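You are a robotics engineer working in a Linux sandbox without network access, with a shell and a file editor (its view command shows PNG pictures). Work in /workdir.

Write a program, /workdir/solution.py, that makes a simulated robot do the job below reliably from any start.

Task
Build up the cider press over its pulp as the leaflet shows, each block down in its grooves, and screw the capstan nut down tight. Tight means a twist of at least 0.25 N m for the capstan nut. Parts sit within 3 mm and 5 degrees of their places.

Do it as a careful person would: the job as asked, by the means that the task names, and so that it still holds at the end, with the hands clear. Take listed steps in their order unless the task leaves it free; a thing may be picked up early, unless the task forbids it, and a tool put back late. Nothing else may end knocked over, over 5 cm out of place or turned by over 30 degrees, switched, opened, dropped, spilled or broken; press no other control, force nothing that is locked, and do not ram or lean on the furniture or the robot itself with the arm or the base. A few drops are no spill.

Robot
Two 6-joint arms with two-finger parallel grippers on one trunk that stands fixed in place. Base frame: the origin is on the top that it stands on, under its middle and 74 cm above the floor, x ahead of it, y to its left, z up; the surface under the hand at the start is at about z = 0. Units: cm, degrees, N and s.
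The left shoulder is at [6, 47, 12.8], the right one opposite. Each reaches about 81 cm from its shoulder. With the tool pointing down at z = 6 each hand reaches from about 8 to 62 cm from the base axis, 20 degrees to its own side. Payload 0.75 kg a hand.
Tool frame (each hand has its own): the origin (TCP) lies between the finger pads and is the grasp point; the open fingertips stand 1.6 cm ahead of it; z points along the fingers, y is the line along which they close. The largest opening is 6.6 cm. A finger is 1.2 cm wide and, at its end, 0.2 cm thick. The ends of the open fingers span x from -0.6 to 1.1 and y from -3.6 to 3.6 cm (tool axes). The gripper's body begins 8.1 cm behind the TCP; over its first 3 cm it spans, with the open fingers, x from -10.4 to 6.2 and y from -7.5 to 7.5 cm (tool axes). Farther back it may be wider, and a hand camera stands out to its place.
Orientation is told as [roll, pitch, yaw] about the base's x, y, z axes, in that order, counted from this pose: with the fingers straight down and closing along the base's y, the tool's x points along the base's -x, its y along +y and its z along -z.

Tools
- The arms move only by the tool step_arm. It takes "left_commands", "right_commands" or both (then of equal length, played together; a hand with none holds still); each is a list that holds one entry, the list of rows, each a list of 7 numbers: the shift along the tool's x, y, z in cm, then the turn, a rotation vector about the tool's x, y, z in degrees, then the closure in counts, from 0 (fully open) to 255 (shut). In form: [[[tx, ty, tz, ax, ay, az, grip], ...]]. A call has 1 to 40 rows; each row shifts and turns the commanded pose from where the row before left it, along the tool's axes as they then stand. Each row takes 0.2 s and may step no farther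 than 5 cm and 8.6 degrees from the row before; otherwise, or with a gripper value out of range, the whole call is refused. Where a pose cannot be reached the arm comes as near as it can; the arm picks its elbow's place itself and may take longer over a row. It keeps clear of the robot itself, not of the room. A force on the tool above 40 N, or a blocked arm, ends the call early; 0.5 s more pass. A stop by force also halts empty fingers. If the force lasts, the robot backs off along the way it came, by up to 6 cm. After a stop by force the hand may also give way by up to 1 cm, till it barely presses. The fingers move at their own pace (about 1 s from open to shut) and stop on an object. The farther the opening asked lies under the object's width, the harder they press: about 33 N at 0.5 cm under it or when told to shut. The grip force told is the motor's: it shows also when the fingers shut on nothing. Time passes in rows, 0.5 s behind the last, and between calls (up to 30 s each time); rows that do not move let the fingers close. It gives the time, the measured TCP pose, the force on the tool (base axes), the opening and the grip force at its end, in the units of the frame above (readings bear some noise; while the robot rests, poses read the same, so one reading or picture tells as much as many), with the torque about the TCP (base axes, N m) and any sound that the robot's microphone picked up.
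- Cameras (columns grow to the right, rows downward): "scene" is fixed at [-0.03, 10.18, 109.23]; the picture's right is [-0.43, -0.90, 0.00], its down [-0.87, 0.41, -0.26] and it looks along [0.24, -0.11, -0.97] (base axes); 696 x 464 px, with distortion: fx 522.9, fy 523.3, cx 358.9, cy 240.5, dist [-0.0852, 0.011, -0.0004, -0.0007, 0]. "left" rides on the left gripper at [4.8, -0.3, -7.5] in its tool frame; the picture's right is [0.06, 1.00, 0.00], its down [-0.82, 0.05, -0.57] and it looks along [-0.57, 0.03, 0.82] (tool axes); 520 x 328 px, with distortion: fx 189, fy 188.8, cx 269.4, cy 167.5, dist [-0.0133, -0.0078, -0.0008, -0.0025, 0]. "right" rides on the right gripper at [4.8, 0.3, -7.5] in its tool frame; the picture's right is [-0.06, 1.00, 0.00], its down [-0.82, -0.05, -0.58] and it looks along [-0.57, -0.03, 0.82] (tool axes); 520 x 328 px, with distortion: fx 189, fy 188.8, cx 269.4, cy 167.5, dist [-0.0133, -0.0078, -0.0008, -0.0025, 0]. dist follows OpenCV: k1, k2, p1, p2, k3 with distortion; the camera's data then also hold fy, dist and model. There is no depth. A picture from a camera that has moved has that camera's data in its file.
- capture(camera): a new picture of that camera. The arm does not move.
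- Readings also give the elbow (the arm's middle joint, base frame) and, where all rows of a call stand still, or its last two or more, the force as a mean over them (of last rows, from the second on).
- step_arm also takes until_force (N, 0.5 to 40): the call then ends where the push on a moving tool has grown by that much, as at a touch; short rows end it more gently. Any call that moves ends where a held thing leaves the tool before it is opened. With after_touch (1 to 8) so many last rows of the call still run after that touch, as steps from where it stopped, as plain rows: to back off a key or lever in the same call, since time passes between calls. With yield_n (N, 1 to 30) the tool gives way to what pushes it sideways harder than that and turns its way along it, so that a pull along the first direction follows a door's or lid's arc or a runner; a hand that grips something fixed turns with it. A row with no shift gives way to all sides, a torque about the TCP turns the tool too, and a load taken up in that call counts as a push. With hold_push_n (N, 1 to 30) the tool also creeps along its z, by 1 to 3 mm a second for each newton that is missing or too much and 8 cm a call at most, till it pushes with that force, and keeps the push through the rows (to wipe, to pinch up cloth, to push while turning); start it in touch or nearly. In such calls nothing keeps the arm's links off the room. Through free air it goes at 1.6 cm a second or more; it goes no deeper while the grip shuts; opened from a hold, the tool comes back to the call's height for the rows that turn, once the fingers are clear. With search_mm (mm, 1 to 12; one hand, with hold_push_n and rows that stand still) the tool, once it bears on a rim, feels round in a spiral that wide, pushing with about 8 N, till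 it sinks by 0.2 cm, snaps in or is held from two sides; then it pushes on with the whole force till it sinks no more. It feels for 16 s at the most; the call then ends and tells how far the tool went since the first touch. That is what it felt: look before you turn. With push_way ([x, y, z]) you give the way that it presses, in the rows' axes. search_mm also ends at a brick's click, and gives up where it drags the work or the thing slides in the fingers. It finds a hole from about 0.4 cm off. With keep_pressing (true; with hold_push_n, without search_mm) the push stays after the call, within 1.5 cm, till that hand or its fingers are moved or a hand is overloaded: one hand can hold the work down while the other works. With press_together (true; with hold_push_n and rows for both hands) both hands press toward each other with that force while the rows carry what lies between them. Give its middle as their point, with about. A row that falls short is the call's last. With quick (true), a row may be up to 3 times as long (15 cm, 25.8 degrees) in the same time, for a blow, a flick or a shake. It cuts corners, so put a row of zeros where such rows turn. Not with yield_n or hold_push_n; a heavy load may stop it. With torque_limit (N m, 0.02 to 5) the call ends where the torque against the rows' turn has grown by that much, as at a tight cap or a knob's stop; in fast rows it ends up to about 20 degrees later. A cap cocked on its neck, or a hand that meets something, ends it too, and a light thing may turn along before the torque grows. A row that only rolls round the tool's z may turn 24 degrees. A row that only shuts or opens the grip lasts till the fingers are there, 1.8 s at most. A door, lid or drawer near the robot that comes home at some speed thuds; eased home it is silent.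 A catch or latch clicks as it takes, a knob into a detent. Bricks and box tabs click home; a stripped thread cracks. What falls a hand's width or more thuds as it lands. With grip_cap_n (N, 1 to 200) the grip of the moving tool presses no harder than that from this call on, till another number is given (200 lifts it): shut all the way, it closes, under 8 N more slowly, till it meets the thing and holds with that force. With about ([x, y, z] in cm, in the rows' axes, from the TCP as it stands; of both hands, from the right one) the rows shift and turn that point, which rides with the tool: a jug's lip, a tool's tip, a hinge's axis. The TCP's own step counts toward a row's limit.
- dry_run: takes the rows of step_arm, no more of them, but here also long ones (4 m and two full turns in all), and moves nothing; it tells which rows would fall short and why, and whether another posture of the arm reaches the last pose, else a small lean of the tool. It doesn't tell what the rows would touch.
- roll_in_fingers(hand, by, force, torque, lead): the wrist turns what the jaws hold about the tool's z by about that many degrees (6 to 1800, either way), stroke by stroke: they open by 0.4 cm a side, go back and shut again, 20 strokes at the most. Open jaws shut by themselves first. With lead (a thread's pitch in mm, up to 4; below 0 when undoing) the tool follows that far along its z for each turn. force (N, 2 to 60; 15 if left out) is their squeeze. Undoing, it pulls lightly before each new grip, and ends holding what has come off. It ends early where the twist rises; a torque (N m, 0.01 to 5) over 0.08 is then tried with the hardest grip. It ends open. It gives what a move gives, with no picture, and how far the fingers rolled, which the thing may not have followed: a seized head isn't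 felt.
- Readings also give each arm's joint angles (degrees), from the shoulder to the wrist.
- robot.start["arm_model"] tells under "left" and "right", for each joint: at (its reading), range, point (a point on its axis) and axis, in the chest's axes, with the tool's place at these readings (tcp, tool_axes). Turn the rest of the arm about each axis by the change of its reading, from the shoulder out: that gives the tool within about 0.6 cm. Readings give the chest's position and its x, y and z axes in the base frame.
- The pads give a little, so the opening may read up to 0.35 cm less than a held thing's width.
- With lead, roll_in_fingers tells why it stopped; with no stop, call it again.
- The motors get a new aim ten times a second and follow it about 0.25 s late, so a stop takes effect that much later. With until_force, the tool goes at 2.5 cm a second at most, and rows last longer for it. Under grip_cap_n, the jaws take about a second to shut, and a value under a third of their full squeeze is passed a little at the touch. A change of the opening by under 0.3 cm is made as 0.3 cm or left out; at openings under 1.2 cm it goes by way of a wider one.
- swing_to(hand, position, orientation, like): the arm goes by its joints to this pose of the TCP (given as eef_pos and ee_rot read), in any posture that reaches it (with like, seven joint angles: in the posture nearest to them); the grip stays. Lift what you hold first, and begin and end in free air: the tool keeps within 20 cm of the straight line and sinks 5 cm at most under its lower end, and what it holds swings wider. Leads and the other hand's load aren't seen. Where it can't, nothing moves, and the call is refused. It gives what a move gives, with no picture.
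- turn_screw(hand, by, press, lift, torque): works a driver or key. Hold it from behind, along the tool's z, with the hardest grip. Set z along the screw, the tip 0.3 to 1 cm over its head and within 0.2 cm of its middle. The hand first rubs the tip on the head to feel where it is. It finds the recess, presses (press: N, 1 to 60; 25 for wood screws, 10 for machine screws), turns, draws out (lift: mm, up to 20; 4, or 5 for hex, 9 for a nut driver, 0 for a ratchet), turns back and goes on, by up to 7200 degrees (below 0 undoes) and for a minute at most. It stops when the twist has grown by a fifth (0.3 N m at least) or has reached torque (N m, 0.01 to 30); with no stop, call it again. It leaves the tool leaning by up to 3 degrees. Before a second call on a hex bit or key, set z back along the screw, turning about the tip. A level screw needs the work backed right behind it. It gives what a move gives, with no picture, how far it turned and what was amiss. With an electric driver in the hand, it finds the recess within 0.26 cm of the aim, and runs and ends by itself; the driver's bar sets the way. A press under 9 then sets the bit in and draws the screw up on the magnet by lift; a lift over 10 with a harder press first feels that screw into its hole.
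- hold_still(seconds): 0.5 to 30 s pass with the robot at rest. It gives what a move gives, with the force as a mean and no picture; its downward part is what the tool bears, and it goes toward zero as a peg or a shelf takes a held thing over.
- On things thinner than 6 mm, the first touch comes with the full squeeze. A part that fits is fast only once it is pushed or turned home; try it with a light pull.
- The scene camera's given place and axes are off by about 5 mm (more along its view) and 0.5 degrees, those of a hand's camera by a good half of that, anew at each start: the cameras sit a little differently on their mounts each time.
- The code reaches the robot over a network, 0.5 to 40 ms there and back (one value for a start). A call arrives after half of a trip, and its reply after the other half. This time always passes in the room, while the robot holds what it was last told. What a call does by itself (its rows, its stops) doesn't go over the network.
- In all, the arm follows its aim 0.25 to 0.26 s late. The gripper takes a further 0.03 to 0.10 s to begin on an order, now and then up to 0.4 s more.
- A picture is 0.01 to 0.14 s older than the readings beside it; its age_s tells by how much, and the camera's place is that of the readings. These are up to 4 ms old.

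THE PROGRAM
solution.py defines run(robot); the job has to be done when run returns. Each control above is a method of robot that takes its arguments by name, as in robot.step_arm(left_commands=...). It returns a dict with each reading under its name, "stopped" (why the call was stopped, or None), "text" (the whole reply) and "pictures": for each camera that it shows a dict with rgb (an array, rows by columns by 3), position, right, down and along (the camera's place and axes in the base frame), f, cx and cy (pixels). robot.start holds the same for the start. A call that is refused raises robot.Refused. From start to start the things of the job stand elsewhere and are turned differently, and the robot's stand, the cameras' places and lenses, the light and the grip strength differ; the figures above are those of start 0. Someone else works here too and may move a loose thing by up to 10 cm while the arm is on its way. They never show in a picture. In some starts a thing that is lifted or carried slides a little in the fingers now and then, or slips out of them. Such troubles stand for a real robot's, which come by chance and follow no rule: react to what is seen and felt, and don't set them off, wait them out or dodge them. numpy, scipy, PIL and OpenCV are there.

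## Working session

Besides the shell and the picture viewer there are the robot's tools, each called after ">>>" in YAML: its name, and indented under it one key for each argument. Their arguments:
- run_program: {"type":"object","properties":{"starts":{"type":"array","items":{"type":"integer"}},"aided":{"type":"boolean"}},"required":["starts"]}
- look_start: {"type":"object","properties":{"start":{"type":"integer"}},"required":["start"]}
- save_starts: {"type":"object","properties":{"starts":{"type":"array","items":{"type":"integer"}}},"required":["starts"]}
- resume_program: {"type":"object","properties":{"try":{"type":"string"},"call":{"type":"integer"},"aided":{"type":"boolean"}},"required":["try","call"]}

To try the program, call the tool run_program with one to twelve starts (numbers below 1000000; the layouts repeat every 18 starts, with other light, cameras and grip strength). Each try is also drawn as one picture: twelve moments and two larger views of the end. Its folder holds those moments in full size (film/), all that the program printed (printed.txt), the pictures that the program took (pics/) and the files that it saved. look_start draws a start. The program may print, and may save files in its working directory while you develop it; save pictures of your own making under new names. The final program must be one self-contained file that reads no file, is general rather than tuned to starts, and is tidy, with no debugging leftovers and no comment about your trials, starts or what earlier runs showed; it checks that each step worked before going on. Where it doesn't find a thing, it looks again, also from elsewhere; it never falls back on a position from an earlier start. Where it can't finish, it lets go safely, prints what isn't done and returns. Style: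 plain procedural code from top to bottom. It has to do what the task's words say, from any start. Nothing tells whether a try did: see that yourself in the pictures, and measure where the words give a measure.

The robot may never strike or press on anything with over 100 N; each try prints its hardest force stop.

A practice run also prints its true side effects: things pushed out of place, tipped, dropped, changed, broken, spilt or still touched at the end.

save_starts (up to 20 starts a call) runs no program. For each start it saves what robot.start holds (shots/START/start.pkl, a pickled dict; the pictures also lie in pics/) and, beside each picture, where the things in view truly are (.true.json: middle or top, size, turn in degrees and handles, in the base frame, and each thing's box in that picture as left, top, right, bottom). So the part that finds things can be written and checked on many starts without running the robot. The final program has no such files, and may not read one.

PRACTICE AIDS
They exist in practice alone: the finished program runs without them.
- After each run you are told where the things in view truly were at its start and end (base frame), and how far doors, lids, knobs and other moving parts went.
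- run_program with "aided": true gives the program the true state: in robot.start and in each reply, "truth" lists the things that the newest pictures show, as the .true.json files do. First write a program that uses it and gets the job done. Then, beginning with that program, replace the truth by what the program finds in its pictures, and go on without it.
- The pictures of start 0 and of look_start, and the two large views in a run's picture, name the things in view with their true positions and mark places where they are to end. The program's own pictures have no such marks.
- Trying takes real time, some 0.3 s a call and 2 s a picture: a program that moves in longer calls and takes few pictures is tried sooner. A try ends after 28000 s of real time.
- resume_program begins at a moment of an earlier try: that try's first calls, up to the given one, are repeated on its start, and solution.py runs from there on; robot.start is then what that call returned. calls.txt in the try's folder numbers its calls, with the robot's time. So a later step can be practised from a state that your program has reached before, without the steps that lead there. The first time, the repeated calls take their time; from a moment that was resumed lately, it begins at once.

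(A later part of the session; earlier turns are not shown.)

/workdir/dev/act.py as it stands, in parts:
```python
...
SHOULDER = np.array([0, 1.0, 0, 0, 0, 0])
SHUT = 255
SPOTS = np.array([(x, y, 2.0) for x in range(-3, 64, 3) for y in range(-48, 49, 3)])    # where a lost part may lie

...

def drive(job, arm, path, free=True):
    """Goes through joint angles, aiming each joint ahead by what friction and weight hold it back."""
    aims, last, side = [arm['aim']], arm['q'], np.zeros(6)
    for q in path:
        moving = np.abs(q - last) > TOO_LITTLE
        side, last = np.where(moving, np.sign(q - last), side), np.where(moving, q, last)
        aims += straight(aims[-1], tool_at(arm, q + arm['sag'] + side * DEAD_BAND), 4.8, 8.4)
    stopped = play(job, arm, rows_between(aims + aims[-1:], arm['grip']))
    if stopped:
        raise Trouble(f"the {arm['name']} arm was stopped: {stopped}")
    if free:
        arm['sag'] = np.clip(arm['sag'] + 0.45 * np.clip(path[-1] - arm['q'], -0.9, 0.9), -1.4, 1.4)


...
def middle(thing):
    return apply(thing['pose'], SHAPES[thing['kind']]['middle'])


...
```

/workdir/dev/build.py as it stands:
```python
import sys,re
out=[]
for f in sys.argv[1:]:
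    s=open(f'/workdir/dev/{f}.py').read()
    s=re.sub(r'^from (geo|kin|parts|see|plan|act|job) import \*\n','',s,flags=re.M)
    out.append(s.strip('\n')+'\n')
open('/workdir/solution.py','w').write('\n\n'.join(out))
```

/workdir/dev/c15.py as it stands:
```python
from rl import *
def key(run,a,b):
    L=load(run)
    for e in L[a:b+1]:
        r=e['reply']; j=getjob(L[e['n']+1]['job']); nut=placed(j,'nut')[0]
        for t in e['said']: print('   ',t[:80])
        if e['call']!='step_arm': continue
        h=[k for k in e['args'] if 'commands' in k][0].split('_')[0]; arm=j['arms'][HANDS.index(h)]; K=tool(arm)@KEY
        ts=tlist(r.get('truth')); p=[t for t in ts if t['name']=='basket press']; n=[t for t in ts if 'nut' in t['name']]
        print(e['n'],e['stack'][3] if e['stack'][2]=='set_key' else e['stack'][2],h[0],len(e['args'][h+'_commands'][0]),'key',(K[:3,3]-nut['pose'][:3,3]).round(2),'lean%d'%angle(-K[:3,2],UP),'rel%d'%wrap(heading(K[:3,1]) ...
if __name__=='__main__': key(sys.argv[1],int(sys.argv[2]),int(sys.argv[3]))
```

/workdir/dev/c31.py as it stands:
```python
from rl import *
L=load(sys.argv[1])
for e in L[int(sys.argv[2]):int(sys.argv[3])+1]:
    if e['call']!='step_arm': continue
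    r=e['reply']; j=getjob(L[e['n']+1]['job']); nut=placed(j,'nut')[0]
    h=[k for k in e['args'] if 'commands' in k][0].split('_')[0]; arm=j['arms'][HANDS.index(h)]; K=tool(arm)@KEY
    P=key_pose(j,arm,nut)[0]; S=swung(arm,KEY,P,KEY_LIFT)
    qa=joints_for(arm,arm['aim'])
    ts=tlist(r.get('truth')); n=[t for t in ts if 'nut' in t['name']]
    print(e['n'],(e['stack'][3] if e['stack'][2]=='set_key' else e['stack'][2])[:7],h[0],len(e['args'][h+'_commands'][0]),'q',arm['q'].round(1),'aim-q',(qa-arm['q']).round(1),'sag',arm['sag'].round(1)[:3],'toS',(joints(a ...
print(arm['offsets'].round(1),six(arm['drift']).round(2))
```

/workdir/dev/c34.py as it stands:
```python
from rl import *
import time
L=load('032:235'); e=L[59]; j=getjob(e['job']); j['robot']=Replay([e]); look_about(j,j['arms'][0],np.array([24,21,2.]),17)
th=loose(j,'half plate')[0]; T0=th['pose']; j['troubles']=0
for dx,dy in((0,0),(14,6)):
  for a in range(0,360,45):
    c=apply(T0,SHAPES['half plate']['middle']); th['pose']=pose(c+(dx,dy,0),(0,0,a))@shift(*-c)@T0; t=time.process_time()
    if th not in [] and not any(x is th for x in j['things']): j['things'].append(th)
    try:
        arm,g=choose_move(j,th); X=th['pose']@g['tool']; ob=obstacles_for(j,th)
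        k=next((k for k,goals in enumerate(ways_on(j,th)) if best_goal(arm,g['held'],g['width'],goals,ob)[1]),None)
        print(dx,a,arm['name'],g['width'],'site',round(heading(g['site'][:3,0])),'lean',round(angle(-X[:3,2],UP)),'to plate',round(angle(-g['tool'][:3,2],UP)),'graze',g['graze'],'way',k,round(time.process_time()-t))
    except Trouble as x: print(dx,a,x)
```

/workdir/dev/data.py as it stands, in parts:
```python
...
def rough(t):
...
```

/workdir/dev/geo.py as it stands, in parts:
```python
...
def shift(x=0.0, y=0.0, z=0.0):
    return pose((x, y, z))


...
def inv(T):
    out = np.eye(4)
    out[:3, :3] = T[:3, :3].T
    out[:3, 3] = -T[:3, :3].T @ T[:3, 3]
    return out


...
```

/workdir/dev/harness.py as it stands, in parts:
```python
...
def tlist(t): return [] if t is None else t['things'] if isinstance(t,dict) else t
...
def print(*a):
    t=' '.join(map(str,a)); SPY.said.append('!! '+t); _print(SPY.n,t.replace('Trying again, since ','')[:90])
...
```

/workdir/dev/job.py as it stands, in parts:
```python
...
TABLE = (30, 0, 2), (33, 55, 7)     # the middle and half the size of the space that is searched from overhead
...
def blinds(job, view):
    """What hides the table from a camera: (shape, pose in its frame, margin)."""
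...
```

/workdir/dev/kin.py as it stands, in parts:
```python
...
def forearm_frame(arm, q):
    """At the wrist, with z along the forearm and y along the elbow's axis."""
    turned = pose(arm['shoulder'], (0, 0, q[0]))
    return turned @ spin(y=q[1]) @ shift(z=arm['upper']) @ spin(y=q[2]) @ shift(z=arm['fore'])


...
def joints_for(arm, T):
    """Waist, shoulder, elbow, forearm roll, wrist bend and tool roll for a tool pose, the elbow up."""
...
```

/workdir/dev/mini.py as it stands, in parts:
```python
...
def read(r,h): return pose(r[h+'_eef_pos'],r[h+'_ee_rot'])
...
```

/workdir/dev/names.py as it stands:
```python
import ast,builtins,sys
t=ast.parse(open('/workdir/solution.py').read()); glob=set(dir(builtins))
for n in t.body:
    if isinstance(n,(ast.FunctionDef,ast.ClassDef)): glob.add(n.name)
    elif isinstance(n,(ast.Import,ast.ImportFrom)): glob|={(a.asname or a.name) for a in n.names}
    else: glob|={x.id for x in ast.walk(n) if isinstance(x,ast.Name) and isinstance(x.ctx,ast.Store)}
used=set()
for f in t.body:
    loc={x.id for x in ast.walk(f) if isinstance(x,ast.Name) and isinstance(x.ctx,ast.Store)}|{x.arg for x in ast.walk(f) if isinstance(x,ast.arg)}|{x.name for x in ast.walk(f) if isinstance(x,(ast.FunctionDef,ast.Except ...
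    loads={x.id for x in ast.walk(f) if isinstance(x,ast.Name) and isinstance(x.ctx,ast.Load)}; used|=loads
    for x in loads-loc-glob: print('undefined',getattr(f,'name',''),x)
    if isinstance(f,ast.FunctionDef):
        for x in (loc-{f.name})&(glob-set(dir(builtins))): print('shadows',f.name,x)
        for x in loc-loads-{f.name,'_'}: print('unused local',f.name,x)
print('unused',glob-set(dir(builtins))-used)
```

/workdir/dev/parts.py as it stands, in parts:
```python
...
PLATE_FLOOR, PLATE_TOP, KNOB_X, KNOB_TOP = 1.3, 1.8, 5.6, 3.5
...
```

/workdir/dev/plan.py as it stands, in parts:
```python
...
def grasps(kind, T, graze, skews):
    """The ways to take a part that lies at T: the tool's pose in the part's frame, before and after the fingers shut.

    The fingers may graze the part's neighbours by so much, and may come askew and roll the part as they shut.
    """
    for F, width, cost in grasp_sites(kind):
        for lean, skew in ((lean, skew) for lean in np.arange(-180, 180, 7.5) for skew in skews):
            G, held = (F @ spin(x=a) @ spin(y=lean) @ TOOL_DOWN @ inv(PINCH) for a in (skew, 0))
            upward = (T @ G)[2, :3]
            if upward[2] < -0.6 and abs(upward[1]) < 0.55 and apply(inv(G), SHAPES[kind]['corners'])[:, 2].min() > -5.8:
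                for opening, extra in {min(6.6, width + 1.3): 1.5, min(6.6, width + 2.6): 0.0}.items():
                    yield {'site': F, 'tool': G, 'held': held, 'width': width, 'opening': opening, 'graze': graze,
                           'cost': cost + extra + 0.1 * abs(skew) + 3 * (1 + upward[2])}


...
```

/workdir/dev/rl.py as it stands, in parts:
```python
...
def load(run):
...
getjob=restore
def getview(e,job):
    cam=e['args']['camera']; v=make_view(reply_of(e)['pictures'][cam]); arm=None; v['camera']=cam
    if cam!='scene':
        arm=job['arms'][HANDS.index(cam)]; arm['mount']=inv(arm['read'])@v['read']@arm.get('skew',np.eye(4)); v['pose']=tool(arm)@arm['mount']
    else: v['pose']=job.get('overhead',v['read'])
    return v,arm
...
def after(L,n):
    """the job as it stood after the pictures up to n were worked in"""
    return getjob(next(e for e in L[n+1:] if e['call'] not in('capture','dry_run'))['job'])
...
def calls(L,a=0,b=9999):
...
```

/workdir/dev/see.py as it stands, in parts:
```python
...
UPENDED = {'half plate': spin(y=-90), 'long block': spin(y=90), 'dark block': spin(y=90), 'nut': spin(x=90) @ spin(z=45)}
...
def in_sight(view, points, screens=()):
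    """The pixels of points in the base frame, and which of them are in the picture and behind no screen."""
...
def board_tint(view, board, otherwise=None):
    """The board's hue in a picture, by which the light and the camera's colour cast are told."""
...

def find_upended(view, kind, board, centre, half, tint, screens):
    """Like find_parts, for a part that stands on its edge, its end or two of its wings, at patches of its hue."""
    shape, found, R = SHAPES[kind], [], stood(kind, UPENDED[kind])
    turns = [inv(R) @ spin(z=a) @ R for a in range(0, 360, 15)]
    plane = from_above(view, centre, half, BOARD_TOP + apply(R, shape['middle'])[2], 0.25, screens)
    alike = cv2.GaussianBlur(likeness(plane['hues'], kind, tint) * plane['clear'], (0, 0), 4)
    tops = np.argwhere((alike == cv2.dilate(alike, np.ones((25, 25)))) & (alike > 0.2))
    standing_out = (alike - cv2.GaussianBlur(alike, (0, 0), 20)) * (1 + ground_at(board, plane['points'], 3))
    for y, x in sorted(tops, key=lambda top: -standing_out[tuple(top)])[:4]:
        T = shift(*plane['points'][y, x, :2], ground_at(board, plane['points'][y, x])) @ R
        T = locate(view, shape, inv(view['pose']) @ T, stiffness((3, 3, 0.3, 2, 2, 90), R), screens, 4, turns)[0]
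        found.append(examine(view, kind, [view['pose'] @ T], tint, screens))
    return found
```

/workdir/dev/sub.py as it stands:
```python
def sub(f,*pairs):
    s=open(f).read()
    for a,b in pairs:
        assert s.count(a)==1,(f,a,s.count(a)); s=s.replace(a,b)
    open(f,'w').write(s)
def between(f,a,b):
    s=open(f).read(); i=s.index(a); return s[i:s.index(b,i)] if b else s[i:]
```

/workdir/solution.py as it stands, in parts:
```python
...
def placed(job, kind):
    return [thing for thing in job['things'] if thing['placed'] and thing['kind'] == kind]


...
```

```bash
cd /workdir/dev; export OPENBLAS_NUM_THREADS=1; python3 - <<'E'
from sub import *
sub('plan.py',
("""            upward = (T @ G)[2, :3]
""","""            if kind == 'half plate' and F[0, 3] == KNOB_X and G[2, 2] > -0.45:
                continue        # the plate itself is in the fingers' way to its knob
            upward = (T @ G)[2, :3]
"""))
sub('act.py',
("SHUT = 255\n","DRAWING_IN = np.array([0, -0.5, 1.0, 0, -0.5, 0])           # brings the wrist straight toward the shoulder\nSHUT = 255\n"),
("""        arm['sag'] = np.clip(arm['sag'] + 0.45 * np.clip(path[-1] - arm['q'], -0.9, 0.9), -1.4, 1.4)
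""","""        learn_sag(arm, path[-1] - arm['q'])
"""),
("def drive(job, arm, path, free=True):",'''def learn_sag(arm, short):
    """Takes in by how much the joints fell short.

    Where a nearly stretched elbow keeps falling short, the robot's aim has strayed from the one reckoned here.
    """
    sag = np.clip(arm['sag'] + 0.45 * np.clip(short, -0.9, 0.9), -1.4, 1.4)
    excess = (sag[2] - np.clip(sag[2], -0.6, 0.6)) * (arm['q'][2] < 40)
    stray = shift(*(forearm_frame(arm, arm['q'] + excess * DRAWING_IN) - forearm_frame(arm, arm['q']))[:3, 3])
    arm['aim'], arm['sag'] = inv(stray) @ arm['aim'], sag + arm['q'] - joints_for(arm, stray @ arm['read'])


def drive(job, arm, path, free=True):'''))
E
python3 c34.py; python3 - <<'E'
from rl import *
L=load('032:260'); j=getjob(L[590]['job']); a=j['arms'][0]; np.set_printoptions(precision=3,suppress=True)
print(a['q'],a['sag']); b=joints_for(a,a['aim'])-a['q']-a['sag']
for k in range(3):
    learn_sag(a,np.zeros(6)); print(a['sag'],joints_for(a,a['aim'])-a['q']-a['sag']-b)
E
```

```text
0 0 left 1.4 site 180 lean 38 to plate 53 graze 0.0 way 1 1
0 45 left 1.4 site 180 lean 38 to plate 53 graze 0.0 way 1 2
0 90 left 1.4 site -150 lean 41 to plate 60 graze 0.0 way 2 7
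0 135 left 1.8 site 0 lean 0 to plate 90 graze 0.0 way 2 5
0 180 left 1.4 site 165 lean 40 to plate 53 graze 0.0 way 1 1
0 225 left 1.4 site 180 lean 38 to plate 53 graze 0.0 way 1 1
0 270 left 1.4 site 180 lean 38 to plate 53 graze 0.0 way 1 1
0 315 left 1.4 site 165 lean 40 to plate 53 graze 0.0 way 1 1
14 0 left 1.4 site 180 lean 38 to plate 53 graze 0.0 way 1 1
14 45 left 1.4 site -150 lean 47 to plate 53 graze 0.0 way 1 1
14 90 left 1.4 site 0 lean 30 to plate 60 graze 0.0 way 2 7
14 135 left 1.8 site 0 lean 0 to plate 90 graze 0.0 way 2 4
14 180 left 1.4 site 0 lean 30 to plate 60 graze 0.0 way 2 7
14 225 left 1.4 site 180 lean 38 to plate 53 graze 0.0 way 1 1
14 270 left 1.4 site 180 lean 38 to plate 53 graze 0.0 way 1 1
14 315 left 1.4 site -165 lean 40 to plate 53 graze 0.0 way 1 1
[ -59.177   44.059   22.877   -0.36    98.422 -163.17 ] [-0.072 -1.4    1.4    0.11  -1.4    0.709]
[-0.072 -1.     0.6    0.11  -1.     0.707] [ 0.   -0.04  0.08  0.   -0.04  0.  ]
[-0.072 -1.     0.6    0.11  -1.     0.707] [ 0.   -0.04  0.08  0.   -0.04  0.  ]
[-0.072 -1.     0.6    0.11  -1.     0.707] [ 0.   -0.04  0.08  0.   -0.04  0.  ]
```

```bash
cd /workdir/dev; export OPENBLAS_NUM_THREADS=1; sed -n '54,59p' ../runs/032_start235/calls.txt; sed -n '519,523p' ../runs/032_start260/calls.txt; python3 - <<'E'
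from rl import *
import base64,zlib
S={}
for run,n in(('032:235',58),('032:260',521)):
    L=load(run); calls(L,n-1,n+1); S[round(L[n]['reply']['t'])]=base64.b64encode(zlib.compress(pickle.dumps(L[n+1]['job'])))
open('state.py','w').write('STATES=%r\n'%S+'''
_nj,_bring=new_job,bring
def new_job(robot):
    global STATE
    STATE=STATES[min(STATES,key=lambda t:abs(t-robot.start['t']))]
    return _nj(robot)
def bring(job):
    if len(placed(job,'half plate'))==2: job['twist']=0.01; return
    _bring(job)
''')
print(list(S))
E
python3 build.py geo kin parts see plan act job harness state; python3 -c "
import ast;ast.parse(open('/workdir/solution.py').read())"
```

```text
54 135.1 s step_arm
55 136.8 s step_arm
56 136.8 s capture
57 136.9 s capture
58 146.4 s step_arm
59 146.4 s capture
519 732.6 s step_arm
520 735.4 s step_arm
521 743.0 s step_arm
522 743.0 s capture
523 743.0 s capture
57  look right
    -> 0.03/-0.05
58 146.4 approach/next_part/seek l23 p[19.4, 18.12, 23.59] F[  4 -10   3] op6.59 
59  approach/next_part/seek left
520 735.4 screw_down/heave l11 p[33.43, 0.65, 26.87] F[ 1 -2 -6] op4.25 
521 743.0 screw_down/set_key l35 p[33.43, 0.56, 27.18] F[ 12 -20  10] op4.25 
522  screw_down/set_key/survey left
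[146, 743]
```

>>> resume_program:
  try: "032_start235"
  call: 58
  aided: true

```text
start 235: the program ran to its end; ended at 289 s after 59 calls; force stops 0; side effects: none; picture: runs/033_start235/film.png
truly, at the start (base frame, cm): half plate middle [22.3, 19.5, 2.9], turned -117.0 degrees; half plate middle [39.2, 22.0, 2.9], turned -90.0 degrees; long block middle [26.5, -15.5, 2.4], turned 0.0 degrees; long block middle [45.6, -24.8, 2.4], turned 109.0 degrees; dark block middle [25.9, -30.3, 2.4], turned 89.0 degrees; dark block middle [40.0, -15.5, 2.4], turned 0.0 degrees; thrust bar middle [31.0, 35.0, 2.7], turned 0.0 degrees; brass collar middle [38.0, -30.5, 2.4], turned -90.0 degrees; capstan nut middle [20.2, -33.1, 2.3], turned -94.0 degrees; basket press middle [32.8, 0.5, 11.9], turned -90.0 degrees; cider press board middle [34.0, 0.5, 1.3], turned -90.0 degrees; cider press leaflet middle [62.9, 10.4, 13.3], turned -91.0 degrees
truly, at the end (base frame, cm): half plate middle [37.6, 0.6, 15.5], turned -90.0 degrees; half plate middle [30.3, 0.5, 15.5], turned 90.0 degrees; long block middle [26.5, -15.5, 2.4], turned 0.0 degrees; long block middle [45.6, -24.8, 2.4], turned 109.0 degrees; dark block middle [25.9, -30.3, 2.4], turned 89.0 degrees; dark block middle [40.0, -15.5, 2.4], turned 0.0 degrees; thrust bar middle [31.0, 35.0, 2.7], turned 0.0 degrees; brass collar middle [38.0, -30.5, 2.4], turned -90.0 degrees; capstan nut middle [20.2, -33.1, 2.3], turned -94.0 degrees; yellow t-shirt middle [42.8, 60.9, 3.3], its own corners (two of the hem, then the upper outer ends) [[41.3, 56.5, 0.1], [40.9, 62.0, 0.1], [40.9, 70.8, 0.1], [48.0, 56.4, 0.1]], the middle of its top edge [43.0, 63.9, 5.7], 19% lying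 open
58 The press is built up and the nut is tight (0.01 N m).
calls 59 cpu 63
```

>>> resume_program:
  try: "032_start260"
  call: 521
  aided: true

```text
start 260: the program ran to its end; ended at 835 s after 40 calls; force stops 0; side effects: none; picture: runs/034_start260/film.png
truly, at the start (base frame, cm): half plate middle [17.0, 24.4, 2.6], turned -157.0 degrees; half plate middle [43.5, 21.5, 2.9], turned -170.0 degrees; long block middle [26.7, -24.6, 2.4], turned -32.0 degrees; long block middle [47.9, -27.5, 2.4], turned -110.0 degrees; dark block middle [16.6, -24.7, 1.9], turned -113.0 degrees; dark block middle [46.9, -15.0, 2.4], turned -149.0 degrees; thrust bar middle [31.0, 35.0, 2.7], turned 0.0 degrees; brass collar middle [38.0, -30.5, 2.4], turned -90.0 degrees; capstan nut middle [17.5, -35.1, 1.7], turned -17.0 degrees; basket press middle [32.8, 0.5, 11.9], turned -90.0 degrees; cider press board middle [34.0, 0.5, 1.3], turned -90.0 degrees; cider press leaflet middle [63.1, 7.2, 13.3], turned -91.0 degrees
truly, at the end (base frame, cm): half plate middle [37.8, 0.6, 15.4], turned -90.0 degrees; half plate middle [30.3, 0.6, 15.4], turned 89.0 degrees; long block middle [34.1, -2.7, 16.3], turned -180.0 degrees; long block middle [34.0, 3.9, 16.3], turned -180.0 degrees; dark block middle [30.8, 0.5, 18.3], turned -89.0 degrees; dark block middle [37.4, 0.5, 18.3], turned -90.0 degrees; thrust bar middle [33.9, 0.5, 19.7], turned -180.0 degrees; brass collar middle [34.0, 0.4, 20.6], turned 134.0 degrees; capstan nut middle [34.0, 0.5, 22.1], turned 123.0 degrees; yellow t-shirt middle [42.8, 60.9, 3.3], its own corners (two of the hem, then the upper outer ends) [[41.3, 56.5, 0.1], [40.9, 62.0, 0.1], [40.9, 70.8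, 0.1], [48.0, 56.4, 0.1]], the middle of its top edge [43.0, 63.9, 5.7], 19% lying open
39 The press is built up and the nut is tight (0.63 N m).
calls 40 cpu 17
```

```bash
cd /workdir/dev; export OPENBLAS_NUM_THREADS=1; python3 rl.py 033 034 | cut -c1-400; python3 c31.py 034:260 1 37 | cut -c1-170; python3 c15.py 034:260 1 37 | cut -c1-110 | grep -i "set_grip\|roll" | head
```

```text
== 033_start235

 approach@1 take@6 lift@11 regard_l@12 set_down(L half plate)@13
 approach@21 take@23 lift@27 regard_l@28 insert(L half plate)@29 0.11/0.31 0.04/0.23 look@55 -> 0.16/-0.04 leave@57
!! The press is built up and the nut is tight (0.01 N m).
 @59
== 034_start260
 screw_do@1 0.03/-0.03 leave@38
!! The press is built up and the nut is tight (0.63 N m).
 @40
1 go_to_w l 2 q [ -59.    40.6   29.3   -0.6   93.2 -110.5] aim-q [-0.1 -1.7  1.8  0.7 -1.1  0.6] sag [-0.2 -0.6  0.6] toS [-0.  -0.4  0.9  0.  -0.3] nut7/5 [ 10 -17   8]
3 drive l 2 q [ -58.4   40.4   29.6   -1.6   93.2 -108.7] aim-q [-0.1 -1.4  1.1  0.1 -0.5  0.6] sag [-0.2 -0.5  0.6] toS [ 0.   0.   0.2 -0.2  0. ] nut6/5 [ 13 -22  12]
6 heave l 10 q [ -58.6   44.2   29.3   -1.4   93.5 -108.7] aim-q [-0.  -0.1  0.9  0.1 -0.9  0.3] sag [-0.2 -0.5  0.6] toS [ 0.2 -3.7  0.6 -0.4 -0.4] nut5/5 [-12  20 -10]
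7 set_gri l 1 q [ -58.6   44.2   29.3   -1.5   93.5 -108.7] aim-q [-0.  -0.1  0.9  0.2 -0.8  0.3] sag [-0.2 -0.5  0.6] toS [ 0.2 -3.7  0.6 -0.3 -0.3] nut5/6 [ 4 -4  6]
8 roll_wr l 34 q [-58.9  44.5  29.3  -1.7  93.6 159.4] aim-q [ 0.3 -0.4  0.9  0.4 -1.   0.9] sag [-0.2 -0.5  0.6] toS [ 0.5 -4.   0.7 -0.1 -0.5] nut7/3 [-1  2 -1]
9 roll_wr l 1 q [-58.8  44.7  28.9  -1.7  93.8 153.7] aim-q [ 0.2 -0.6  1.3  0.5 -1.1  0.1] sag [-0.2 -0.5  0.6] toS [ 0.4 -4.2  1.1 -0.  -0.7] nut7/7 [ 2 -4  4]
10 heave l 10 q [-58.9  41.8  27.9  -1.4  94.6 153.6] aim-q [-0.1 -2.   1.6  0.1 -1.3  0.4] sag [-0.2 -0.5  0.6] toS [ 0.5 -1.3  2.  -0.3 -1.4] nut7/7 [ 0  0 -7]
11 drive l 35 q [ -58.5   40.5   30.1   -1.9   92.7 -109.6] aim-q [ 0.  -1.4  0.8  0.3 -0.4 -0.1] sag [-0.2 -0.5  0.5] toS [ 0.1  0.  -0.2  0.1  0.5] nut7/7 [ 13 -22  11]
14 line_up l 2 q [ -58.5   40.4   30.1   -1.4   92.9 -109.3] aim-q [-0.2 -0.5  0.5  0.5  0.1  0.4] sag [-0.2 -0.5  0.5] toS [ 0.1 -0.1  0.3 -0.5 -0.1] nut7/7 [ 1 -2  0]
15 heave l 9 q [ -58.6   43.7   30.3   -1.1   92.9 -109.3] aim-q [-0.1  0.3  0.3  0.1 -0.2  0.2] sag [-0.2 -0.5  0.5] toS [ 0.3 -3.3  0.1 -0.8 -0.1] nut7/7 [-4  8 -2]
16 set_gri l 1 q [ -58.6   44.    30.    -1.2   93.3 -109.3] aim-q [-0.1 -0.1  0.6  0.2 -0.7  0.2] sag [-0.2 -0.5  0.5] toS [ 0.3 -3.7  0.4 -0.7 -0.5] nut7/7 [-12  19 -11
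17 roll_wr l 34 q [-59.3  44.6  30.   -1.6  93.5 119.9] aim-q [0. 0. 0. 0. 0. 0.] sag [-0.2 -0.5  0.5] toS [ 0.9 -4.2  0.4 -0.3 -0.7] nut-42/-37 [-1  3  0]
18 roll_wr l 1 q [-59.4  44.6  30.   -1.5  93.6 121.5] aim-q [ 0.1 -0.   0.  -0.  -0.1  1.4] sag [-0.2 -0.5  0.5] toS [ 1.  -4.2  0.4 -0.4 -0.8] nut-43/-37 [  8 -14  12]
19 roll_wr l 1 q [-59.4  44.5  30.1  -1.5  93.3 115.6] aim-q [ 0.1  0.1 -0.1 -0.1  0.2  0.3] sag [-0.2 -0.5  0.5] toS [ 1.  -4.1  0.3 -0.4 -0.5] nut-43/-37 [ 3 -6  4]
20 heave l 11 q [-59.5  40.4  30.5  -1.1  93.2 115.5] aim-q [-0.  -1.3  0.1 -0.  -0.2  0.3] sag [-0.2 -0.5  0.5] toS [ 1.2 -0.  -0.1 -0.7 -0.4] nut-43/-37 [ 5 -8 -1]
21 drive l 35 q [ -58.6   40.3   31.6   -1.7   91.4 -148.7] aim-q [ 0.2 -0.4 -0.7 -0.   0.8  0.2] sag [-0.1 -0.5  0.1] toS [ 0.2  0.1 -1.2 -0.2  1.4] nut-43/-37 [  8 -14 
24 line_up l 3 q [ -59.    41.1   29.2   -0.5   94.2 -155.6] aim-q [-0.1  0.5 -0.6  0.1  0.3  0.3] sag [-0.  -0.4 -0. ] toS [ 0.1  0.1 -0.2 -0.3 -0.1] nut-37/-37 [-12  19
25 heave l 9 q [ -59.    43.7   30.1   -0.4   93.5 -155.6] aim-q [-0.   0.8 -1.   0.1  0.8  0.4] sag [-0.  -0.4 -0. ] toS [ 0.1 -2.5 -1.2 -0.4  0.6] nut-37/-37 [-2  4  0]
26 set_gri l 1 q [ -59.    44.2   29.6   -0.4   94.1 -155.7] aim-q [-0.   0.4 -0.5  0.   0.2  0.5] sag [-0.  -0.4 -0. ] toS [ 0.1 -2.9 -0.7 -0.4  0. ] nut-37/-37 [-11  20
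27 roll_wr l 40 q [ -59.1   44.2   29.7   -0.4   93.9 -140.7] aim-q [0. 0. 0. 0. 0. 0.] sag [-0.  -0.4 -0. ] toS [ 0.3 -2.9 -0.7 -0.4  0.3] nut37/43 [-2  3 -2]
28 roll_wr l 1 q [ -59.1   44.1   29.8   -0.4   93.7 -137.8] aim-q [-0.   0.1 -0.2  0.1  0.2  0.1] sag [-0.  -0.4 -0. ] toS [ 0.2 -2.8 -0.9 -0.4  0.4] nut35/43 [-2  2 -2]
29 roll_wr l 1 q [ -59.1   44.2   29.7   -0.4   93.8 -136.4] aim-q [-0.  -0.  -0.   0.1  0.1  1.7] sag [-0.  -0.4 -0. ] toS [ 0.2 -2.9 -0.7 -0.4  0.3] nut33/42 [-1  2 -2]
30 roll_wr l 1 q [ -59.1   44.1   29.7   -0.4   93.7 -134.2] aim-q [-0.   0.  -0.   0.   0.2  2.5] sag [-0.  -0.4 -0. ] toS [ 0.2 -2.9 -0.8 -0.4  0.4] nut31/41 [ 4 -8  4]
31 roll_wr l 1 q [ -59.    44.1   29.8   -0.5   93.6 -131.6] aim-q [-0.   0.  -0.1  0.1  0.3  2.9] sag [-0.  -0.4 -0. ] toS [ 0.2 -2.9 -0.8 -0.3  0.5] nut28/38 [ 2 -5  3]
32 roll_wr l 1 q [ -59.    44.1   29.8   -0.5   93.6 -129. ] aim-q [-0.   0.1 -0.1  0.1  0.3  3.3] sag [-0.  -0.4 -0. ] toS [ 0.2 -2.8 -0.9 -0.3  0.5] nut26/36 [-4  5 -4]
33 roll_wr l 1 q [ -59.    44.1   29.7   -0.5   93.6 -126.5] aim-q [-0.1  0.  -0.1  0.2  0.2  3.8] sag [-0.  -0.4 -0. ] toS [ 0.2 -2.9 -0.8 -0.3  0.5] nut23/33 [ -8  11 -
34 roll_wr l 2 q [ -59.    44.2   29.6   -0.4   93.8 -132.1] aim-q [-0.  -0.   0.   0.   0.  -0.4] sag [-0.  -0.4 -0. ] toS [ 0.2 -2.9 -0.7 -0.4  0.3] nut23/33 [0 1 1]
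35 heave l 10 q [ -59.    40.2   29.9   -0.3   93.7 -131.6] aim-q [-0.  -0.6 -0.3  0.1  0.2 -0. ] sag [-0.  -0.4 -0. ] toS [ 0.2  1.  -1.  -0.4  0.4] nut23/33 [ 13 -22  1
[ 0.5  0.5 -0.3  0.1  1.2 -1.1] [-0.75 -0.57  0.23  0.16 -0.48 -0.  ]
7 set_grip l 1 key [ 0.11 -0.1   1.55] lean11 rel1 q5 -108 op 4.0 gf 1.3 tw-0.03 P ([32.8, 0.5], -90.0, 0) N (
8 roll_wrist l 34 key [-0.2  -0.3   1.27] lean11 rel0 q5 159 op 3.91 gf 7.6 tw0.08 P ([32.8, 0.5], -90.0, 0) N
9 roll_wrist l 1 key [-0.1  -0.3   1.35] lean11 rel5 q5 153 op 4.31 gf 0.4 tw-0.09 P ([32.8, 0.5], -90.0, 0) N
16 set_grip l 1 key [0.11 0.04 1.45] lean11 rel0 q5 -109 op 3.91 gf 0.1 tw-0.03 P ([32.8, 0.5], -90.0, 0) N (2
17 roll_wrist l 34 key [-0.58 -0.38  0.93] lean10 rel-1 q5 119 op 3.91 gf 0.3 tw-0.03 P ([32.8, 0.5], -90.0, 0
18 roll_wrist l 1 key [-0.63 -0.4   0.91] lean10 rel-1 q5 121 op 3.97 gf 2.0 tw0.17 P ([32.8, 0.5], -90.0, 0) 
19 roll_wrist l 1 key [-0.6  -0.46  0.97] lean11 rel4 q5 115 op 4.28 gf 0.0 tw0.01 P ([32.8, 0.5], -90.0, 0) N
26 set_grip l 1 key [-0.03  0.21  1.53] lean10 rel0 q5 -155 op 3.88 gf 0.1 tw-0.01 P ([32.8, 0.5], -90.0, 0) N
27 roll_wrist l 40 key [-0.08  0.09  1.57] lean10 rel0 q5 -140 op 3.88 gf 0.0 tw0.01 P ([32.8, 0.5], -90.0, 0)
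28 roll_wrist l 1 key [-0.07  0.08  1.56] lean11 rel0 q5 -137 op 3.88 gf 0.1 tw0.05 P ([32.8, 0.5], -90.0, 0) 
```

```bash
cd /workdir/dev; export OPENBLAS_NUM_THREADS=1
grep -l drops.pkl *.py; cat > c35.py <<'E'
from rl import *
import see
# every logged overhead or hand picture in which a block truly stands on end or the nut on its wings
n_all=n_ok=0
for d in sorted(glob.glob('/workdir/runs/02[3567]_start*')):
    try: L=load(os.path.basename(d))
    except Exception: continue
    done=0
    for e in L[1:-1]:
        if e['call']!='capture' or 'file' not in e or not e['job'] or done>=2 or e['args']['camera']!='scene': continue
        for t in tlist(e['reply'].get('truth')):
            k=rough(t)[0]
            if k in UPENDED and 'foot_top_z' in t and t['centre'][2]<8 and (t['foot_top_z'][1]-t['foot_top_z'][0]>(4.5 if k=='nut' else 6.3)):
                try: j=getjob(e['job']); v,_=getview(e,j)
                except Exception as x: continue
                scr=blinds(j,v); b=j['board']['pose']; tint=board_tint(v,b,j['tint'])
                F=find_upended(v,k,b,np.array(TABLE[0]),TABLE[1],tint,scr)
                f=[round(float(f['score']),2) for f in F if np.linalg.norm(middle(f)-t['centre'])<1.5]
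                print(os.path.basename(d),e['n'],k,t['centre'],t.get('tilt'),'clear',in_sight(v,np.array([t['centre']]),scr)[1],f,flush=True); done+=1
E
timeout 200 python3 c35.py
```

```text
c7.py
q6.pyTraceback (most recent call last):
  File "/workdir/dev/c35.py", line 16, in <module>
    scr=blinds(j,v); b=j['board']['pose']; tint=board_tint(v,b,j['tint'])
                       ~^^^^^^^^^
KeyError: 'board'
```

```bash
cd /workdir/dev; export OPENBLAS_NUM_THREADS=1; python3 build.py geo kin parts see plan act job; python3 names.py | grep -v " [xyk]$\|solid$"; awk 'length>130' ../solution.py; diff old/v2_solution.py ../solution.py; head -20 ../solution.py
```

```text
unused {'run'}
477a478
> UPENDED = {'half plate': spin(y=-90), 'long block': spin(y=90), 'dark block': spin(y=90), 'nut': spin(x=90) @ spin(z=45)}
644,646c645,646
<     """Like find_parts, for a block that stands on its end or the nut on two of its wings, at patches of their hue."""
<     shape, found = SHAPES[kind], []
<     R = stood(kind, spin(x=90) @ spin(z=45) if kind == 'nut' else spin(y=90))
---
>     """Like find_parts, for a part that stands on its edge, its end or two of its wings, at patches of its hue."""
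>     shape, found, R = SHAPES[kind], [], stood(kind, UPENDED[kind])
651c651,652
<     for y, x in sorted(tops, key=lambda top: -alike[tuple(top)])[:4]:
---
>     standing_out = (alike - cv2.GaussianBlur(alike, (0, 0), 20)) * (1 + ground_at(board, plane['points'], 3))
>     for y, x in sorted(tops, key=lambda top: -standing_out[tuple(top)])[:4]:
797a799
>         sites += [(pose((2.6, 5.3 * side, 0.9), (90, 0, 0)), 1.8, 4.0) for side in (1, -1)]
822a825,826
>             if kind == 'half plate' and F[0, 3] == KNOB_X and G[2, 2] > -0.45:
>                 continue        # the plate itself is in the fingers' way to its knob
955a960
> DRAWING_IN = np.array([0, -0.5, 1.0, 0, -0.5, 0])           # brings the wrist straight toward the shoulder
1001a1007,1017
> def learn_sag(arm, short):
>     """Takes in by how much the joints fell short.
> 
>     Where a nearly stretched elbow keeps falling short, the robot's aim has strayed from the one reckoned here.
>     """
>     sag = np.clip(arm['sag'] + 0.45 * np.clip(short, -0.9, 0.9), -1.4, 1.4)
>     excess = (sag[2] - np.clip(sag[2], -0.6, 0.6)) * (arm['q'][2] < 40)
>     stray = shift(*(forearm_frame(arm, arm['q'] + excess * DRAWING_IN) - forearm_frame(arm, arm['q']))[:3, 3])
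>     arm['aim'], arm['sag'] = inv(stray) @ arm['aim'], sag + arm['q'] - joints_for(arm, stray @ arm['read'])
> 
> 
1013c1029
<         arm['sag'] = np.clip(arm['sag'] + 0.45 * np.clip(path[-1] - arm['q'], -0.9, 0.9), -1.4, 1.4)
---
>         learn_sag(arm, path[-1] - arm['q'])
1661c1677
<     if (job['troubles'] or job['looks']) and kinds[0] in BLOCKS + ('nut',) and centre[2] < RIM:
---
>     if (job['troubles'] or job['looks']) and kinds[0] in UPENDED and centre[2] < RIM:
"""Builds up the cider press and screws its capstan nut down tight.

The parts are found by matching their edges in the pictures. One hand takes each part and brings it over its place
while the other hand's camera watches, since the arms' own readings are too coarse for the grooves. The nut is then
turned down with the fingers set between its wings. Lengths are in cm and angles in degrees.
"""
import cv2
import numpy as np
from scipy.optimize import least_squares
from scipy.sparse.csgraph import dijkstra
from scipy.spatial import ConvexHull
from scipy.spatial.transform import Rotation

# ---------------------------------------------------------------- poses, as 4 x 4 matrices

UP = np.array([0.0, 0.0, 1.0])
STILL = np.eye(4)


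def first(pair):
```

```bash
cd /workdir/dev; export OPENBLAS_NUM_THREADS=1; sed -i "s/                scr=blinds(j,v); b=/                if 'board' not in j: continue\n                scr=blinds(j,v); b=/" c35.py; timeout 250 python3 c35.py; cut -c1-260 q6.py | head -30
```

```text
023_start62 243 dark block [42.6, -13.4, 5.9] 90 clear [ True] [0.48]
023_start62 243 nut [17.5, -35.1, 1.7] 26 clear [ True] [0.4]
023_start66 41 nut [17.5, -32.6, 1.7] 26 clear [ True] [0.24]
023_start66 62 nut [17.5, -32.6, 1.7] 26 clear [ True] []
025_start78 63 nut [17.5, -2.8, 1.7] 26 clear [ True] []
025_start78 121 nut [17.5, -2.8, 1.7] 26 clear [ True] []
025_start82 79 nut [17.4, -35.7, 1.7] 26 clear [ True] []
026_start100 69 nut [17.4, -35.7, 1.7] 26 clear [ True] []
026_start100 90 nut [17.4, -35.7, 1.7] 26 clear [ True] []
026_start107 379 nut [51.6, -12.3, 2.4] 90 clear [ True] []
027_start120 47 nut [17.5, -32.6, 1.7] 26 clear [False] []
027_start120 410 nut [17.5, -32.6, 1.7] 26 clear [False] []
from rl import *
drops=[]
for d in sorted(glob.glob('/workdir/runs/025_start*')):
    L=load(os.path.basename(d)); s=d[-2:]
    for e in L[1:]:
        for t in e['said']:
            if t.startswith('DROP'):
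                kind=t[5:]; n=e['n']
                a=[a for a in L[n-3]['job']['arms'] if a['load'] is not None]; tcp=np.array(L[n-2]['reply'][a[0]['name']+'_eef_pos'])
                prev=[np.array(x[0]) for x in truth(L,n-3,kind) if x[0][2]<8]
                caps=[m for m in range(n,min(n+9,len(L)-1)) if L[m]['call']=='capture' and 'drop' in L[m]['stack'] and 'look_about' in L[m]['stack']]
                ts=[x for m in [n]+caps for x in tlist(L[m]['reply'].get('truth')) if rough(x)[0]==kind and all(np.linalg.norm(p-x['centre'])>0.3 for p in prev)]
                if not ts: continue
                x=min(ts,key=lambda x:np.linalg.norm(x['centre'][:2]-tcp[:2])); res=[]; bad=False
                for m in caps:
                    j=after(L,m); c=[t for t in j['things'] if t['kind']==kind]
                    t=min(c,key=lambda t:np.linalg.norm(middle(t)-x['centre']),default=None)
                    if t is None or np.linalg.norm(middle(t)-x['centre'])>6: res.append('%d:-'%m); bad=True; continue
                    tilt=angle(t['pose'][:3,2],UP); dt=abs(tilt-x['tilt'])
                    if kind in('thrust bar','collar'): dt=min(dt,abs(180-tilt-x['tilt']))
                    dd=np.linalg.norm(middle(t)-x['centre']); res.append('%d:d%.1f t%.0f s%.2f'%(m,dd,tilt,t['score'])); bad|=dd>2 or dt>12
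                drops.append((s,n,kind,x,caps))
                if bad: print(s,kind,x['centre'],'t',x['tilt'],'|',' '.join(res))
print(len(drops)); pickle.dump(drops,open('drops.pkl','wb'))
```

```bash
cd /workdir/dev; export OPENBLAS_NUM_THREADS=1; cat > c36.py <<'E'
from rl import *
import see,pickle
src=open('old/v2/see.py').read(); ns=dict(vars(see)); exec(src[src.index('def find_upended'):],ns); old=ns['find_upended']
cases=[('025:'+s,m,k,x) for s,n,k,x,caps in pickle.load(open('drops.pkl','rb')) for m in caps if k in UPENDED and x['foot_top_z'][1]-x['foot_top_z'][0]>(4.0 if k=='nut' else 6.3) and 60<x['tilt']<120]
L=load('026:107'); x=[t for t in tlist(L[379]['reply']['truth']) if 'nut' in t['name']][0]
cases+=[('026:107',e['n'],'nut',x) for e in L[370:400] if e['call']=='capture' and ('look_about' in e['stack'] or e['n']==379)][:4]
for run,n,k,x in cases:
    L=load(run); e=L[n]; j=after(L,n); v,_=getview(e,j); scr=blinds(j,v); b=j['board']['pose']; tint=board_tint(v,b,j['tint'])
    c,h=(np.array(TABLE[0]),TABLE[1]) if v['camera']=='scene' else (np.array([*x['centre'][:2],2.])+(3,-4,0),(17,17,7))
    print(run,n,v['camera'],k,x['centre'],in_sight(v,np.array([x['centre']]),scr)[1],*[[round(float(f['score']),2) for f in fn(v,k,b,c,h,tint,scr) if np.linalg.norm(middle(f)-x['centre'])<2] for fn in(old,find_upended)],flush=True)
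E
timeout 300 python3 c36.py
```

```text
025:72 291 right nut [23.5, -14.2, 3.5] [ True] [0.55] [0.55]
025:72 293 right nut [23.5, -14.2, 3.5] [ True] [0.44] [0.44]
026:107 376 left nut [51.6, -12.3, 2.4] [ True] [] []
026:107 379 scene nut [51.6, -12.3, 2.4] [ True] [] []
026:107 381 right nut [51.6, -12.3, 2.4] [ True] [0.56] [0.56]
026:107 383 right nut [51.6, -12.3, 2.4] [ True] [0.52] [0.52]
```

```bash
cd /workdir/dev; mkdir -p old/v3; cp geo.py kin.py parts.py see.py plan.py act.py job.py old/v3/; cp ../solution.py old/v3_solution.py; grep -c "Spy\|STATE" ../solution.py
```

```text
0
```

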